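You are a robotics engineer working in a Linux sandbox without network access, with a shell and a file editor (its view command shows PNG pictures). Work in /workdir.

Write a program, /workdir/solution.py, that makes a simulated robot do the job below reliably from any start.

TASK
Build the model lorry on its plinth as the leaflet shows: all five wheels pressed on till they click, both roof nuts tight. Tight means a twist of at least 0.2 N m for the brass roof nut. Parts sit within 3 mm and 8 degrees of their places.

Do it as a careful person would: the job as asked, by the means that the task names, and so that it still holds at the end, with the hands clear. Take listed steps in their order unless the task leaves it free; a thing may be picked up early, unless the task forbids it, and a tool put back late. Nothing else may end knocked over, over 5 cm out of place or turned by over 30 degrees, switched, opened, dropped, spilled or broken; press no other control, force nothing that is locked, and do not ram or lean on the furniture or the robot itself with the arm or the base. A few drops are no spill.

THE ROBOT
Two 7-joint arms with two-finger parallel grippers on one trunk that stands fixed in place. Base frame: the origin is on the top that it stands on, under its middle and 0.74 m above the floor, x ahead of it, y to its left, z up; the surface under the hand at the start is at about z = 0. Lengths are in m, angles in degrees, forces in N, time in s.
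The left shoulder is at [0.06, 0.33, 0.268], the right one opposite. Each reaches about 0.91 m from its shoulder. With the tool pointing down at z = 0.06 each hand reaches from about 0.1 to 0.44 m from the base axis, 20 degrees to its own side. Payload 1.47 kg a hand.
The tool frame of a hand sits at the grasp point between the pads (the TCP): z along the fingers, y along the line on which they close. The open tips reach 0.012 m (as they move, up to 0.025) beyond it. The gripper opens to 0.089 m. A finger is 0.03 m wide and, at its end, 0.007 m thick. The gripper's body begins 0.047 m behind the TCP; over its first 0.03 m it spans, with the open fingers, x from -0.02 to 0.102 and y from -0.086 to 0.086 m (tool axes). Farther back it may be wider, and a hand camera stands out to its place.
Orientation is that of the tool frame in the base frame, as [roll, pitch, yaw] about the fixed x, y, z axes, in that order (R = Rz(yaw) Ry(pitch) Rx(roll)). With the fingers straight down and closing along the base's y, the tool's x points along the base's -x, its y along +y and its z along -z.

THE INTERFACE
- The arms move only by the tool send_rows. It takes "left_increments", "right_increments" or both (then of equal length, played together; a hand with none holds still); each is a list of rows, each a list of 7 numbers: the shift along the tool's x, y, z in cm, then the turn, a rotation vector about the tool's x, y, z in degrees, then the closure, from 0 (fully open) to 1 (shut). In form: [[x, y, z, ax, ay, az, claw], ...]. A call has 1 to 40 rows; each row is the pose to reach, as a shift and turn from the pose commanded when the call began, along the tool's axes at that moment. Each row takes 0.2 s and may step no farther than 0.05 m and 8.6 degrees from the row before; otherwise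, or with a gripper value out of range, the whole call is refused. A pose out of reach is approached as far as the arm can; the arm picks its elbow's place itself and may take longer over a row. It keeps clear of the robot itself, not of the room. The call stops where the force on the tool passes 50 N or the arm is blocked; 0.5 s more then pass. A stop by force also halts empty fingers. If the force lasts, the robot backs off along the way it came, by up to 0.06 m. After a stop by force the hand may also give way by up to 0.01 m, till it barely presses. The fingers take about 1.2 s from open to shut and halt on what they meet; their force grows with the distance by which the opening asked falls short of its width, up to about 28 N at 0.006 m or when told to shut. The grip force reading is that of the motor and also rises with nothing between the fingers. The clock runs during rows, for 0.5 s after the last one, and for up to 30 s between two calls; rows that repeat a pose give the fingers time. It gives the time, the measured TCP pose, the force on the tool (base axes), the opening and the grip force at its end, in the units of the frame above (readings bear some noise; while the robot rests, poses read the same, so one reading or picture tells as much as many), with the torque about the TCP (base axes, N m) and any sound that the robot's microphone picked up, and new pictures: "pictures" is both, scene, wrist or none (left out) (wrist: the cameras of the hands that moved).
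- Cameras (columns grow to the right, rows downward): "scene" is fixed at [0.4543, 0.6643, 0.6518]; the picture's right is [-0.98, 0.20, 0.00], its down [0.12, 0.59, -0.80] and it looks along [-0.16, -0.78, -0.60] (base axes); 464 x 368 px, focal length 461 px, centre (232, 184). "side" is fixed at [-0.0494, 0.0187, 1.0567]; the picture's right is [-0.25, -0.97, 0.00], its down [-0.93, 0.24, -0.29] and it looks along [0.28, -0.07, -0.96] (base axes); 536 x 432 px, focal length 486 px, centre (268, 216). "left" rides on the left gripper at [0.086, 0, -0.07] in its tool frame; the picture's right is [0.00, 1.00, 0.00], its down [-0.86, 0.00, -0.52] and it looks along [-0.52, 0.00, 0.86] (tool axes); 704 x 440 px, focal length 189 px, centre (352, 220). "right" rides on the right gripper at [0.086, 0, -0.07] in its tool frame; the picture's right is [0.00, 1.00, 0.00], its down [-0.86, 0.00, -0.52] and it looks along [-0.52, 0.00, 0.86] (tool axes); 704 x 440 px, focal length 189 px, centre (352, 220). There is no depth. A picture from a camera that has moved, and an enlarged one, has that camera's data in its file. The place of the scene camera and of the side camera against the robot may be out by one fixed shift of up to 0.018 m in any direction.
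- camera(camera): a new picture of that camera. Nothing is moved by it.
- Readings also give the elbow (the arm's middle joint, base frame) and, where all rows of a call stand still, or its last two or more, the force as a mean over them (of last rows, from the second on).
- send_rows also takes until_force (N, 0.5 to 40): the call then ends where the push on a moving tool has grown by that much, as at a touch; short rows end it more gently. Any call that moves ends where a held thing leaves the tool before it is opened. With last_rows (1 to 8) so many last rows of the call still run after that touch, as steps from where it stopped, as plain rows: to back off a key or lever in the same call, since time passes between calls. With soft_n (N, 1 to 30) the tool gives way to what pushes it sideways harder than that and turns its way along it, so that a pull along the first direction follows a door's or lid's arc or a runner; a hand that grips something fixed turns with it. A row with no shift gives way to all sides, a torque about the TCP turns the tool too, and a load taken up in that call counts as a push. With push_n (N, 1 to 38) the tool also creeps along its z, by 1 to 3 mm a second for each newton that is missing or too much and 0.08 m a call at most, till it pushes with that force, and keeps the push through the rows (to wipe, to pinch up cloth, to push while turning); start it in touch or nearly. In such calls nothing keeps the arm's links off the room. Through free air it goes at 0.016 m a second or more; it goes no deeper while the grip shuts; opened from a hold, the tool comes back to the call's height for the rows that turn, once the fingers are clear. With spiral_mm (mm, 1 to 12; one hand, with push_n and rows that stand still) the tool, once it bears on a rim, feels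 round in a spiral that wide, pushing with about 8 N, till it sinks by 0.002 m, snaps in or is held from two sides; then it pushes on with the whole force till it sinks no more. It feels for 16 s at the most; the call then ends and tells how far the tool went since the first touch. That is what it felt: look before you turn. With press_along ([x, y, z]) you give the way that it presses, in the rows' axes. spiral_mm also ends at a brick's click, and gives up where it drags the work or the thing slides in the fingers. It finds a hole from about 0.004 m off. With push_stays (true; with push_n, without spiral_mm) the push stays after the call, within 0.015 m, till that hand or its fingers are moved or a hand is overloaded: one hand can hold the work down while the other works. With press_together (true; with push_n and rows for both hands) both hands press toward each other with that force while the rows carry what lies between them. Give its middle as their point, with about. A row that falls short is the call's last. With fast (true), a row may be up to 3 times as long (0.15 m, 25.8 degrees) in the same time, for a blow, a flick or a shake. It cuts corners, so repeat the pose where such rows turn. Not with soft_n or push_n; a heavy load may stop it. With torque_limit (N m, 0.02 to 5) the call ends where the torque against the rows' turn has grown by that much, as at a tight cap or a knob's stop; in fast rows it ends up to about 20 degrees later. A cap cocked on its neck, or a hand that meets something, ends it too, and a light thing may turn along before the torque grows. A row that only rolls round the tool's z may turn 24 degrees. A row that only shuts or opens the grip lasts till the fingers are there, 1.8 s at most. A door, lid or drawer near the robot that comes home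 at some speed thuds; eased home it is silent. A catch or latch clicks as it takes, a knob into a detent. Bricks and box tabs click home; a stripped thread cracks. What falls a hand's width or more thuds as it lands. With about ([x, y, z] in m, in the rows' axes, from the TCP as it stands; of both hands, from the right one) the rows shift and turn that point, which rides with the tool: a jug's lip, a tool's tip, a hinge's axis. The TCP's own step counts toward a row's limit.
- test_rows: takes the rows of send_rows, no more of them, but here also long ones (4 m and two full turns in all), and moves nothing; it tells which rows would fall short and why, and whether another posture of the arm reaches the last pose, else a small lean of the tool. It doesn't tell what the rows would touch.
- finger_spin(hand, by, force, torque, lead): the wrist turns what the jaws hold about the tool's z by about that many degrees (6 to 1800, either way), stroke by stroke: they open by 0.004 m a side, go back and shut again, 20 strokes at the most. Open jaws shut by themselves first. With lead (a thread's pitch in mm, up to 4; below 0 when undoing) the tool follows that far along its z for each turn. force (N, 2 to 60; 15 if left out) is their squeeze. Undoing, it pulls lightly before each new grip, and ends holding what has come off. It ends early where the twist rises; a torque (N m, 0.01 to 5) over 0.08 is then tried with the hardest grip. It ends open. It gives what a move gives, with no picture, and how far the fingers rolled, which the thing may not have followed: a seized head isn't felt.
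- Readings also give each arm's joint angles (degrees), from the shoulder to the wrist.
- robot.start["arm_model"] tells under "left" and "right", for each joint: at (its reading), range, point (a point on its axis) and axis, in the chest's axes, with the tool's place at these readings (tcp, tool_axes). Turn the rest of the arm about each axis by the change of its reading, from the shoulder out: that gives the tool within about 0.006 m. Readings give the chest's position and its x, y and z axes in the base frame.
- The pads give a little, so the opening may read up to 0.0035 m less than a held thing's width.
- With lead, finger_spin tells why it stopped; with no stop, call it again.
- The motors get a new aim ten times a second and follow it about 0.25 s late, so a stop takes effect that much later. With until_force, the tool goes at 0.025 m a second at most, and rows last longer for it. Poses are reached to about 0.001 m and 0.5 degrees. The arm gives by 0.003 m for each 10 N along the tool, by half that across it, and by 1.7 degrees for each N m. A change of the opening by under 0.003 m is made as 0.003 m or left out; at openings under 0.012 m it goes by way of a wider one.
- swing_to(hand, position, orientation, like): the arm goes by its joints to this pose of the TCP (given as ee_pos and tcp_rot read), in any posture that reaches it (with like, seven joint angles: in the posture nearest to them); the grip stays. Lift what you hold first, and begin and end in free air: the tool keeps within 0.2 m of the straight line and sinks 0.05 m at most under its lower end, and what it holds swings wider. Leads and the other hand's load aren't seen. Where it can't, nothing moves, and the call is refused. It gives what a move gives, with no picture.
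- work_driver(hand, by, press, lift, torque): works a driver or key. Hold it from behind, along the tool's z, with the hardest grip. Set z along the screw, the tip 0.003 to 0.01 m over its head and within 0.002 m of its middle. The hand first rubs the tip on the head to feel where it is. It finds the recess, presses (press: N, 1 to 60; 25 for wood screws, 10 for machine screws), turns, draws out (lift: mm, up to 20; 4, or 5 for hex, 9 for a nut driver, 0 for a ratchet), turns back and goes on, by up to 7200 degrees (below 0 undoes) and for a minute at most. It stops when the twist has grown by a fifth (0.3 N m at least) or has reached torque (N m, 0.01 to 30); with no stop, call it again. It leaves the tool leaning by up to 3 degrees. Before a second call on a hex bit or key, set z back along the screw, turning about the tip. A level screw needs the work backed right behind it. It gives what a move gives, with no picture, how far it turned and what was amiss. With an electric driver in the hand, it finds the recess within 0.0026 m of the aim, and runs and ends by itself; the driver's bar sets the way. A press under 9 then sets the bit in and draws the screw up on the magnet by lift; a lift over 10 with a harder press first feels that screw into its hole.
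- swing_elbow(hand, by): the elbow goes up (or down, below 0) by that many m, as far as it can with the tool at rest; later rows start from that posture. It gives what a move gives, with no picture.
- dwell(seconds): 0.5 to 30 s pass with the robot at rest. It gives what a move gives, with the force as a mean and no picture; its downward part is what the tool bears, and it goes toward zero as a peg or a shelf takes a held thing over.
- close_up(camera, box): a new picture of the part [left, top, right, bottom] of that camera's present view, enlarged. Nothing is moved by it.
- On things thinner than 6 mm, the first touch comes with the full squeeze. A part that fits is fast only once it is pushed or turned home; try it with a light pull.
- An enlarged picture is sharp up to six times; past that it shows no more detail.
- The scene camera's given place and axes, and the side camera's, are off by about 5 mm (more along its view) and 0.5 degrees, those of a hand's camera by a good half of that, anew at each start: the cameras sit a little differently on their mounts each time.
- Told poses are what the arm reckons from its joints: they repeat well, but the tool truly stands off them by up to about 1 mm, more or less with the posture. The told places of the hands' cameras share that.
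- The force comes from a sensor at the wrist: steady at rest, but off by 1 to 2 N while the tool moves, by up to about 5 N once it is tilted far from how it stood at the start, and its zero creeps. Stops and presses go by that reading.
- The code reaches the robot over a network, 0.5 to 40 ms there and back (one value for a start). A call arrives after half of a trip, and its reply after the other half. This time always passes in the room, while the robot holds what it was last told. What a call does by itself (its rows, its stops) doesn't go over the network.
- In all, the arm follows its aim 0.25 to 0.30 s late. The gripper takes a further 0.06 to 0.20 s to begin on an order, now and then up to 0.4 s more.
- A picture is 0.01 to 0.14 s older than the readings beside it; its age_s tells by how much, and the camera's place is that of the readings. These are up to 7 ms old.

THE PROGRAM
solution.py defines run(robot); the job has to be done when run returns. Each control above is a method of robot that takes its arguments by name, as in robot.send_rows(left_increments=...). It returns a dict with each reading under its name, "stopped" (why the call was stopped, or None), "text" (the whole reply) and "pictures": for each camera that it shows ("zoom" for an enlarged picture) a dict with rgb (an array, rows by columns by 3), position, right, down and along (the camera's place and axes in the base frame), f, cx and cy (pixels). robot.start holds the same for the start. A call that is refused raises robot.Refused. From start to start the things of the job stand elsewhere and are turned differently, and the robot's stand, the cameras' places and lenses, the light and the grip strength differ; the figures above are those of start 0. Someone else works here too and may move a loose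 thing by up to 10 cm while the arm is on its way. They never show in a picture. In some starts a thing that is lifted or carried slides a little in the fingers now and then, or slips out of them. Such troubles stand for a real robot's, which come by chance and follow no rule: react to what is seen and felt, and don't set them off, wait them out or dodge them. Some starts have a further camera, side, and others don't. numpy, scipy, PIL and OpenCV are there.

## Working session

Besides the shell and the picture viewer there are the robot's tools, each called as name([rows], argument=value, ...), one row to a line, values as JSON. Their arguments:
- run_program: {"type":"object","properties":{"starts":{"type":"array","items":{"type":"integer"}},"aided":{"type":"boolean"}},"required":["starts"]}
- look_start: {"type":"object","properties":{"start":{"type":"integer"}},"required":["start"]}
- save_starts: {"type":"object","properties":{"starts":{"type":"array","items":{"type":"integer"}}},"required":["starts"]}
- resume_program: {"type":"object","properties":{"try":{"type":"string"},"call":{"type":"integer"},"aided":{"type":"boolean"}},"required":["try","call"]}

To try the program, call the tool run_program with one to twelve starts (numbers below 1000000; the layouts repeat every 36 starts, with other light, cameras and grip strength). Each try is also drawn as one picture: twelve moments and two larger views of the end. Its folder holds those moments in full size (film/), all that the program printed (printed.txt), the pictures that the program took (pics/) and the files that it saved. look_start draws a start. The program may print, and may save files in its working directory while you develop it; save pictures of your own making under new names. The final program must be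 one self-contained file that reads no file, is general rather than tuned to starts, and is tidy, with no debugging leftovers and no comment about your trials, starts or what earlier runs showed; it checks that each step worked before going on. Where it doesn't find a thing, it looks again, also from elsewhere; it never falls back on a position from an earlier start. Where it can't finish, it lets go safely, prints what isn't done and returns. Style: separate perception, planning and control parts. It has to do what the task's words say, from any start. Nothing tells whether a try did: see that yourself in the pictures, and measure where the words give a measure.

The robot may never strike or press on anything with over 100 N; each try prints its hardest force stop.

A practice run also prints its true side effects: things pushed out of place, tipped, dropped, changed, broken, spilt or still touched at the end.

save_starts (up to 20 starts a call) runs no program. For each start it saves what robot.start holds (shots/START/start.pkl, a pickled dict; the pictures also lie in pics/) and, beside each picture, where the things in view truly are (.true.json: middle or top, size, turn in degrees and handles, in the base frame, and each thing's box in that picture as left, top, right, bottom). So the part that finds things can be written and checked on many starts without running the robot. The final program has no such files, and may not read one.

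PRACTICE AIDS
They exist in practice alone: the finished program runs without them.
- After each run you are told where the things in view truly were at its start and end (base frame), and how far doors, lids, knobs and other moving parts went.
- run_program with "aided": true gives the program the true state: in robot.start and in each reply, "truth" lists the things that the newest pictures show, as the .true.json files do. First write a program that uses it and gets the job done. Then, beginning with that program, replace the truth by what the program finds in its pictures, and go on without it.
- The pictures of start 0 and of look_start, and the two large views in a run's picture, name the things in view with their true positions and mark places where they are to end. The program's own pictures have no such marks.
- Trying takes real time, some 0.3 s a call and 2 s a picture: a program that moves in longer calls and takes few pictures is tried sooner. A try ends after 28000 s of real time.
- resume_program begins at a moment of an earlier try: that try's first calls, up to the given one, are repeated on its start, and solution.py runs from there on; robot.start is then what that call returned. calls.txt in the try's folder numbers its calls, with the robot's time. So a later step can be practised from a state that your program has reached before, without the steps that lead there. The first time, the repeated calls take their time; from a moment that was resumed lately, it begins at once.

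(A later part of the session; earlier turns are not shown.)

View /workdir/v/m.png

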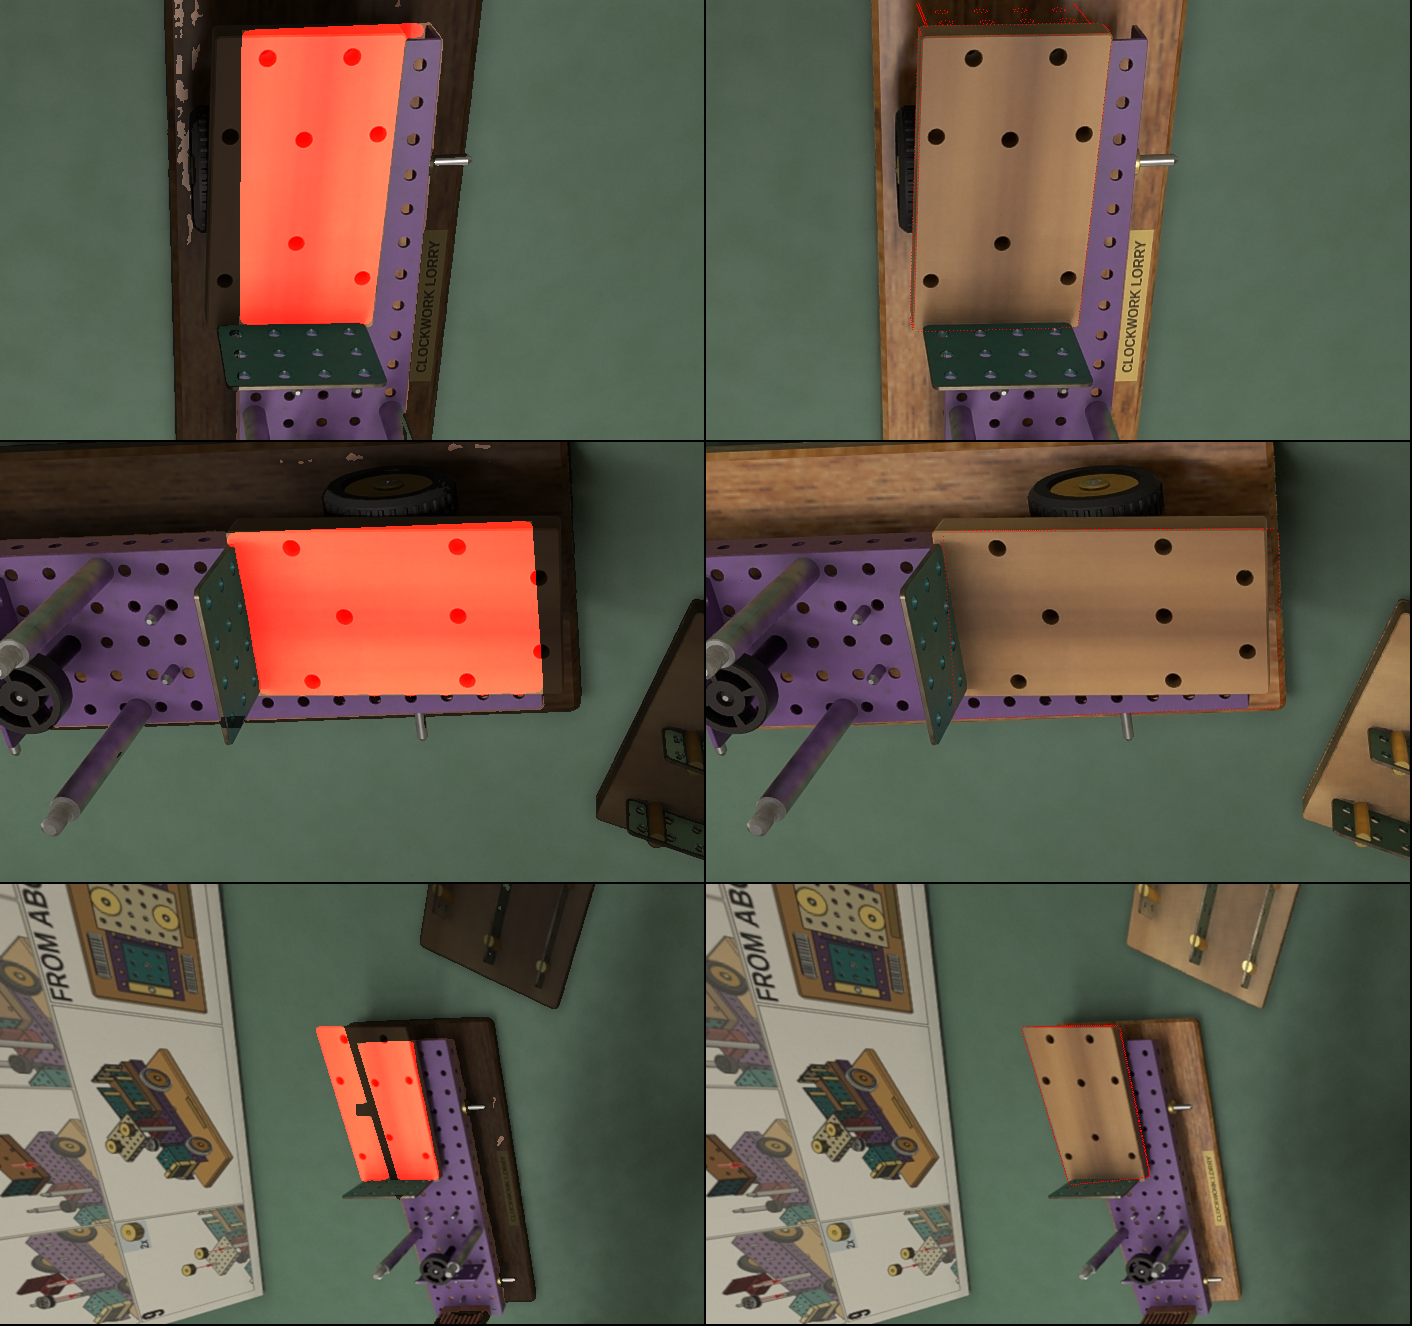

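```bash
cd /workdir; ls; wc -l src/*.py
```

```text
brief.py
dev_tools.py
ed.py
exp
lab.py
log.txt
mk.sh
mont.py
off.py
old_solution.py
pics
runs
shots
solution.py
src
src_036
src_037
src_old
start0
v
   300 src/a_geometry.py
   153 src/b1_shapes.py
    56 src/b2_robot.py
   306 src/b3_kit.py
   248 src/c1_edges.py
   144 src/c2_search.py
    82 src/c3_room.py
   251 src/c4_bench.py
   103 src/d1_kinematics.py
   251 src/d2_reach.py
   407 src/d3_planner.py
   229 src/e1_arm.py
   122 src/f1_scout.py
   273 src/f2_fitter.py
   149 src/f3_builder.py
  3074 total
```

```bash
cd /workdir; cat src/f2_fitter.py src/f3_builder.py
```

```text
class Fitter:
    """Takes parts up and sets them down."""

    # Where a part that sticks is tried next, across its way in (mm).
    PECKS = ((0, 0), (0, 0), (0, -1.1), (0, 1.1), (1.1, 0), (-1.1, 0), (1.5, -1.5), (-1.5, 1.5), (-1.5, -1.5), (1.5, 1.5))

    def __init__(self, bench, planner, pilot, scout):
        self.bench = bench
        self.planner = planner
        self.pilot = pilot
        self.scout = scout

    def bring(self, move):
        if isinstance(move, Drag):
            return self.drag(move)
        if move.part.kind in BASES:
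            return self.shift(move)
        self.take(move)
        move.part.haunts.append((move.place.pose(move.place.short * MM), self.bench.bearer(move.place)))
        self.set_down(move.stand.arm, move.place)

    def take(self, move, lift=20 * MM):
        part, grasp, stand, arm = move.part, move.grasp, move.stand, move.stand.arm
        trace("plan", move)
        planned = part.pose
        self.pilot.travel(stand)
        self.scout.glance(arm)
        arm.grip(opened(grasp.width, TAKING_PLAY))
        self.pilot.go(arm, stand.hover)
        self.scout.inspect(arm, part, SEATED if any(self.bench.occupant(slot) is part for slot in SLOTS) else ASKEW)
        tilted = np.linalg.norm(planned[2, :3] - part.pose[2, :3]) > 3 * DEG
        tool = (part.pose if tilted else slid(planned, part.pose)) @ inverse(planned) @ stand.tool
        part.mark()
        self.pilot.go(arm, raised(tool, arm.aim[2, 3]))
        self.pilot.go(arm, tool, until_force=TOUCH)
        if not arm.closes_on(grasp.width):
            arm.grip(opened(grasp.width, TAKING_PLAY))
            part.lose()
            raise Setback(f"the fingers missed the {part.kind.name}")
        arm.grasp = grasp
        part.put(part.kind.nearest(inverse(grasp.tool), inverse(arm.tool) @ part.pose), arm.palm)
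        arm.move(shifted(arm.aim, lift * Z), stride=7 * MM)

    def carrying(self, arm, place, out, aside=(0, 0)):
        """The tool pose that holds the part so far out of a place, and a little aside (mm)."""
        offset = np.dot(aside, [X, np.abs(np.cross(place.way, X))]) * MM
        if place.bearer:
            offset = self.bench.bearer(place).pose[:3, :3] @ offset
        return shifted(self.bench.goal(place, arm.held, out * MM), offset) @ inverse(arm.held.mounting)

    def sight(self, arm, place):
        """See the held part and what is to bear it in one picture."""
        part, bearer = arm.held, self.bench.bearer(place)
        spot = self.bench.where(place)[:3, 3]
        around = frame(bearer) if place in SLOTS else cuboid(spot, (0.07, 0.07, 0.005))
        view = arm.look_at(np.vstack([frame(part, 4 * MM), around]))
        seen = self.bench.measure_held(view, part)
        if bearer and self.bench.shows(view, bearer.root):
            self.scout.check(view, bearer.root, LOOSE)
            if bearer.bearer:
                self.bench.measure_fitted(view, bearer)
        if place.bearer and not seen:
            raise Setback(f"the {part.kind.name} is not as it was in the hand")

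    def set_down(self, arm, place):
        stand = self.planner.putting(arm, place)
        if stand is None:
            raise Setback(f"no way to set the {arm.held.kind.name} down")
        trace("put", stand)
        self.pilot.travel(stand)
        self.scout.glance(arm)
        self.sight(arm, place)
        outside = self.carrying(arm, place, place.entry + 7)
        self.pilot.go(arm, raised(outside, stand.hover[2, 3]), stride=20 * MM)
        if not place.bearer:
            arm.move(self.carrying(arm, place, place.short or -6), until_force=TOUCH)
            return self.release(arm, place)
        self.pilot.go(arm, outside, until_force=TOUCH)
        attempt = self.thread if place.threaded else self.lower if place.way[2] else self.slide_on
        for aside in self.PECKS:
            self.sight(arm, place)
            if attempt(arm, place, aside):
                return self.release(arm, place)
        self.pilot.go(arm, self.carrying(arm, place, place.entry + 7))
        raise Setback(f"the {arm.held.kind.name} does not go in")

    def _out(self, arm, place):
        out = self.bench.misfit(place, arm.held)[0] / MM
        trace("out", arm, place)
        return out

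    def lower(self, arm, place, aside):
        """Let a part down till it touches. Unless it is home then, lift it off again."""
        self.pilot.go(arm, self.carrying(arm, place, min(self._out(arm, place), place.entry + 3), aside))
        arm.move(self.carrying(arm, place, -2.5, aside), stride=2 * MM, until_force=TOUCH)
        if self._out(arm, place) < place.short + 4.5:
            return True
        arm.move(shifted(arm.aim, 3.5 * MM * Z))
        return False

    def slide_on(self, arm, place, aside):
        """Slide a wheel onto its axle, bit by bit. The plinth gives way too easily to be felt, so each bit is seen."""
        self.pilot.go(arm, self.carrying(arm, place, place.entry + 3, aside))
        for out, offset, leeway in ((place.entry - 5, aside, 1.7), (place.short, (0, 0), 2.5)):
            arm.move(self.carrying(arm, place, out, offset), stride=2.5 * MM, until_force=TOUCH)
            self.sight(arm, place)
            if self._out(arm, place) > out + leeway:
                arm.move(self.carrying(arm, place, place.entry + 4, offset))
                return False
        return True

    def thread(self, arm, place, aside):
        """Start a nut on its stud with a light push, and try it with a light pull."""
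        self.pilot.go(arm, self.carrying(arm, place, place.entry + 3, aside))
        unloaded = arm.force[2]
        arm.move(self.carrying(arm, place, 3, aside), stride=1.5 * MM, until_force=TOUCH)
        self._out(arm, place)
        arm.move(shifted(arm.aim, -1.8 * MM * Z))
        trace("pull", arm.force[2] - unloaded, arm.tool[2, 3] / MM)
        arm.roll(arm.stand.sweep, 15 * DEG)
        self._out(arm, place)
        for _ in range(5):
            arm.move(shifted(arm.aim, 0.9 * MM * Z))
            trace("pull", arm.force[2] - unloaded, arm.tool[2, 3] / MM)
            if arm.force[2] - unloaded < -2:
                return True
        arm.move(shifted(arm.aim, 3 * MM * Z))
        arm.roll(-arm.stand.sweep)
        return False

    def release(self, arm, place):
        """Let go, lift the hand away and see how the part has come to rest."""
        part, bearer = arm.held, self.bench.bearer(place)
        if place.way[2] and not place.threaded:
            home = self.bench.goal(place, part, place.short * MM)
            part.pose = shifted(part.pose, (home[2, 3] - part.pose[2, 3]) * Z)
        part.hand_to(bearer)
        arm.grip(opened(arm.grasp.width, LEAVING_PLAY))
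        if place.rough:
            part.lose()
            back = arm.aim @ pose(-0.06 * Z)
            return arm.reaches(back) and self.pilot.go(arm, back, stride=8 * MM)
        self.pilot.go(arm, shifted(arm.aim, 0.045 * Z), stride=12 * MM)
        self.scout.inspect(arm, part, ASKEW if place.short else SEATED)
        trace("released", self.bench, place, part)

    def let_go(self, arm):
        """Lower what a hand holds onto whatever is under it, and leave it there."""
        arm.move(pose(arm.aim[:3, 3] * [1, 1, 0], arm.aim[:3, :3]), until_force=TOUCH)
        arm.held.lose()
        arm.grip(opened(arm.grasp.width, TAKING_PLAY))

    def drag(self, move):
        part, stand, arm = move.part, move.stand, move.stand.arm
        trace("drag", part.kind.name, (part.middle / MM).round(), (move.way / MM).round())
        trace("put", stand)
        self.pilot.travel(stand)
        self.scout.glance(arm)
        arm.grip(0)
        self.pilot.go(arm, stand.hover)
        lowest = shifted(stand.tool, -part.corners[:, 2].max() * Z)
        part.mark()
        part.lose()
        if arm.move(stand.tool, until_force=TOUCH) or arm.move(lowest, stride=2 * MM, until_force=TOUCH):
            pressing = shifted(arm.aim, -1.5 * MM * Z)
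            arm.move(pressing)
            trace("pressing", arm.force)
            arm.move(shifted(pressing, move.way), stride=4 * MM, until_force=8)

    def shift(self, move):
        """Carry the chassis or a rack to another site, barely off the table."""
        arm, lift = move.stand.arm, 7 * MM
        self.take(move, lift)
        there = self.carrying(arm, move.place, lift / MM)
        if arm.reaches(there):
            arm.move(there, stride=8 * MM, until_force=8)
        arm.move(shifted(arm.aim, -(lift + MM) * Z), stride=2 * MM, until_force=TOUCH)
        self.release(arm, move.place)


def rolled(first, second):
    """How far a hand that points down has been rolled on from one pose to another, up to nearly a turn."""
    return (heading(inverse(first) @ second) + 10 * DEG) % (2 * np.pi) - 10 * DEG


class Fastener:
    """Presses the wheels home and tightens the nuts."""

    # Twists (N m): the one at which a nut is taken to bear on the roof, and those asked of it in turn to call it tight.
    SNUG = 0.12
    TIGHT = (0.28, 0.25, 0.22)

    def __init__(self, bench, planner, pilot, scout):
        self.bench = bench
        self.planner = planner
        self.pilot = pilot
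        self.scout = scout

    def _come_down(self, stand, part, opening):
        """Bring a hand to its stand at the lorry, steered by a look from the hover."""
        if stand is None:
            raise DeadEnd(f"no way to get at the {part.kind.name}")
        trace("put", stand)
        arm, chassis, planned = stand.arm, self.bench.chassis, self.bench.chassis.pose
        self.pilot.travel(stand)
        self.scout.glance(arm)
        arm.grip(opening)
        self.pilot.go(arm, stand.hover)
        self.scout.check(arm.look_at(frame(part, 30 * MM)), chassis, LOOSE)
        tool = slid(stand.tool, chassis.pose @ inverse(planned) @ stand.tool)
        self.pilot.go(arm, raised(tool, arm.aim[2, 3]))
        self.pilot.go(arm, tool, until_force=TOUCH)
        return arm

    def squeeze(self, step, wheel):
        """Click a wheel home between the fingers, one on its hub and one behind the deck's pins."""
        arm = self._come_down(self.planner.squeezing(step), wheel, FULL_OPENING)
        self.pilot.go(arm, shifted(arm.aim, -SQUEEZE_LEEWAY * self.bench.chassis.pose[:3, :3] @ step.way))
        clicks = arm.clicks
        for _ in range(3):
            if arm.clicks == clicks:
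                arm.grip(0)
                arm.stay(3)
                trace("squeezed", arm, arm.clicks - clicks)
                arm.grip(0.07)
        if arm.clicks > clicks:
            wheel.put(step.pose(), self.bench.chassis)
        self.pilot.go(arm, shifted(arm.aim, 0.05 * Z), stride=12 * MM)
        self.scout.inspect(arm, wheel, SEATED if arm.clicks > clicks else ASKEW)
        trace("released", self.bench, step, wheel)

    def press(self, step, wheel):
        """Click the steering wheel home with the shut fingertips."""
        arm = self._come_down(self.planner.pressing(step), wheel, 0)
        clicks, above = arm.clicks, arm.aim
        for force in (15, 22, 30):
            if arm.clicks == clicks:
                arm.move(shifted(above, -24 * MM * Z), stride=MM, until_force=force)
                trace("pressed", arm, arm.clicks - clicks, (above[2, 3] - arm.tool[2, 3]) / MM)
        self.pilot.go(arm, shifted(above, 0.03 * Z))

    def screw(self, step, nut):
        """Run a nut down stroke by stroke. The last ones are slow, or the whole lorry would turn."""
        stand = self.planner.screwing(step)
        arm = self._come_down(stand, nut, NUT_OPENING)
        strokes = range(int(9 * 2 * np.pi / stand.sweep))
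        if not (any(self._stroke(arm, nut, stand.sweep, 23 * DEG, self.SNUG) for _ in strokes)
                and any(self._stroke(arm, nut, 90 * DEG, 3 * DEG, twist) for twist in self.TIGHT)):
            raise Setback("the nut does not come tight")
        nut.put(step.pose(), self.bench.chassis)
        self.pilot.go(arm, shifted(arm.aim, 0.04 * Z), stride=12 * MM)
        self.scout.inspect(arm, nut, SEATED)
        trace("released", self.bench, step, nut)
        if self.bench.misfit(step, nut)[0] > 2.5 * MM:
            raise Setback("the nut is not down")

    def _stroke(self, arm, nut, angle, stride, twist):
        """Grip the nut, turn it, let go and turn back. Tells whether the twist rose so high."""
        start = arm.aim
        if not arm.closes_on(NUT_WIDTH):
            arm.grip(NUT_OPENING)
            nut.mark()
            nut.lose()
            raise Setback("the fingers missed the nut")
        stopped = arm.roll(angle, stride, torque_limit=twist)
        trace("stroke", arm, rolled(start, arm.tool) / DEG)
        arm.grip(NUT_OPENING)
        arm.roll(-rolled(start, arm.aim))
        if stopped:
            self.pilot.go(arm, start)
        return "torque" in str(stopped)


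class Builder:
    """Works through the leaflet, and mends what goes wrong on the way."""

    ACTIONS = 24

    def __init__(self, robot):
        self.arms = [Arm(robot, side) for side in ("left", "right")]
        self.bench = Bench()
        self.reach = Reach(self.bench, self.arms)
        self.planner = Planner(self.bench, self.reach)
        self.arranger = Arranger(self.bench, self.reach, self.planner)
        self.pilot = Pilot(self.arms, self.reach)
        self.scout = Scout(self.bench, self.reach, self.pilot)
        self.fitter = Fitter(self.bench, self.planner, self.pilot, self.scout)
        self.fastener = Fastener(self.bench, self.planner, self.pilot, self.scout)
        self.fitted = {}
        self.site = None
        self.towed = False
        self.tries_in_hand = 0

    @property
    def remaining(self):
        return [step for step in LEAFLET if step not in self.fitted]

    @property
    def clicks(self):
        return sum(arm.clicks for arm in self.arms)

    def build(self):
        if self.bench.room.field is None:
            self.scout.survey()
        for step in self.remaining:
            trace("step", self, step)
            if not self.carry_out(step):
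                break
        self.finish()

    def carry_out(self, step):
        """Keep at a step till it is done, each time another way; at a dead end, with less room asked for the arms."""
        self.reach.shunned, self.reach.barred, self.reach.slack = [], [], 0.0
        clicks = self.clicks
        for _ in range(self.ACTIONS):
            try:
                if self.advance(step, clicks):
                    return True
            except Setback as setback:
                print(f"At the {step.kind.name}: {setback}.")
                trace("setback", self, setback)
                if isinstance(setback, DeadEnd):
                    self.think_again(step)
                elif not isinstance(setback, Upset) and self.arms[0].stand:
                    (self.reach.barred if isinstance(setback, Barred) else self.reach.shunned).append(self.arms[0].stand)
                if self.reach.slack > 16 * MM:
                    break
        return False

    def think_again(self, step):
        """Ask for less room, and doubt both the site of the chassis and the poses of parts that have strayed."""
        self.reach.slack += 5 * MM
        self.site = None
        for part in self.bench.standing:
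            if part.stray and part.kind is step.kind:
                part.mark()
                part.lose()

    def advance(self, step, clicks):
        """Do the next thing that a step needs, from whatever state. Tells whether the step is done."""
        self.scout.search({step.kind, step.bearer, *BASES} if self.reach.slack else ())
        self.bench.level()
        if self.bench.bearer(step) not in self.bench.placed:
            raise DeadEnd(f"the {step.bearer.name} is not to be found")
        if arm := next((arm for arm in self.arms if arm.held), None):
            self.get_rid(arm, step)
        elif move := self.mend_site():
            self.perform(move)
        elif part := self.bench.occupant(step):
            return self.make_fast(step, part, clicks)
        else:
            self.perform(self.fetching(step))
        return False

    def perform(self, move):
        self.tries_in_hand = 0
        self.fitter.bring(move)
        self.towed |= move.part.kind is WHEEL_RACK

    def mend_site(self):
        """A move toward a better site for the chassis, if it has come to stand where the arms cannot work on it."""
        if self.site is not None and np.less(gap(self.site, self.bench.chassis.pose), (0.02, 10 * DEG)).all():
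            return None
        move = self.arranger.better_site(self.remaining)
        self.site = None if move else self.bench.chassis.pose
        return move

    def fetching(self, step):
        """The next move toward having a part in a step's place. A rack is drawn aside once at most."""
        loose = [part for part in self.bench.placed if part.kind not in BASES and part not in self.fitted.values()]
        if move := self.arranger.tidying(loose, step):
            return move
        parts = [part for part in loose if part.kind is step.kind]
        move = self.planner.next_move(parts, step)
        rack = self.bench.all(WHEEL_RACK)[0]
        if (not move or move.cost > 2.2) and not self.towed and any(part.bearer is rack for part in parts):
            move = self.arranger.towing(rack) or move
        move = move or next(filter(None, map(self.arranger.clearing, parts)), None)
        if not move and self.reach.slack:
            move = next(filter(None, (self.arranger.dragging(part) for part in parts if part.stray)), None)
        if move is None:
            raise DeadEnd(f"no {step.kind.name} can be brought to its place")
        return move

    def get_rid(self, arm, step=None):
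        """Go on with a part that a setback has left in the hand: two more tries at its place, then a stop for it."""
        again = step and arm.held.kind is step.kind and self.planner.putting(arm, step)
        places = [step] * 2 * bool(again) + list(self.planner.stowing(arm))
        if not places:
            raise DeadEnd(f"nowhere to put the {arm.held.kind.name}")
        self.tries_in_hand += 1
        self.fitter.set_down(arm, places[min(self.tries_in_hand, len(places)) - 1])

    def make_fast(self, step, part, clicks):
        if step.kind is NUT:
            self.fastener.screw(step, part)
        elif step.kind in (WHEEL, STEERING_WHEEL):
            if self.clicks == clicks:
                (self.fastener.squeeze if step.kind is WHEEL else self.fastener.press)(step, part)
            if self.clicks == clicks:
                raise Setback(f"the {step.kind.name} has not clicked")
        part.put(part.kind.nearest(step.pose(), part.mounting), part.bearer)
        self.fitted[step] = part
        return True

    def finish(self):
        """Put down what is still held, take the hands away and tell what is not done."""
        for arm in list(self.arms):
            for action in (self.get_rid, self.fitter.let_go, self.pilot.park):
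                try:
                    if arm.held or action == self.pilot.park:
                        action(arm)
                except Setback as setback:
                    print(f"At the end: {setback}.")
        names = [step.kind.name for step in self.remaining]
        print("Not done: " + ", ".join(names) + "." if names else "The lorry is built.")


def run(robot):
    Builder(robot).build()
```

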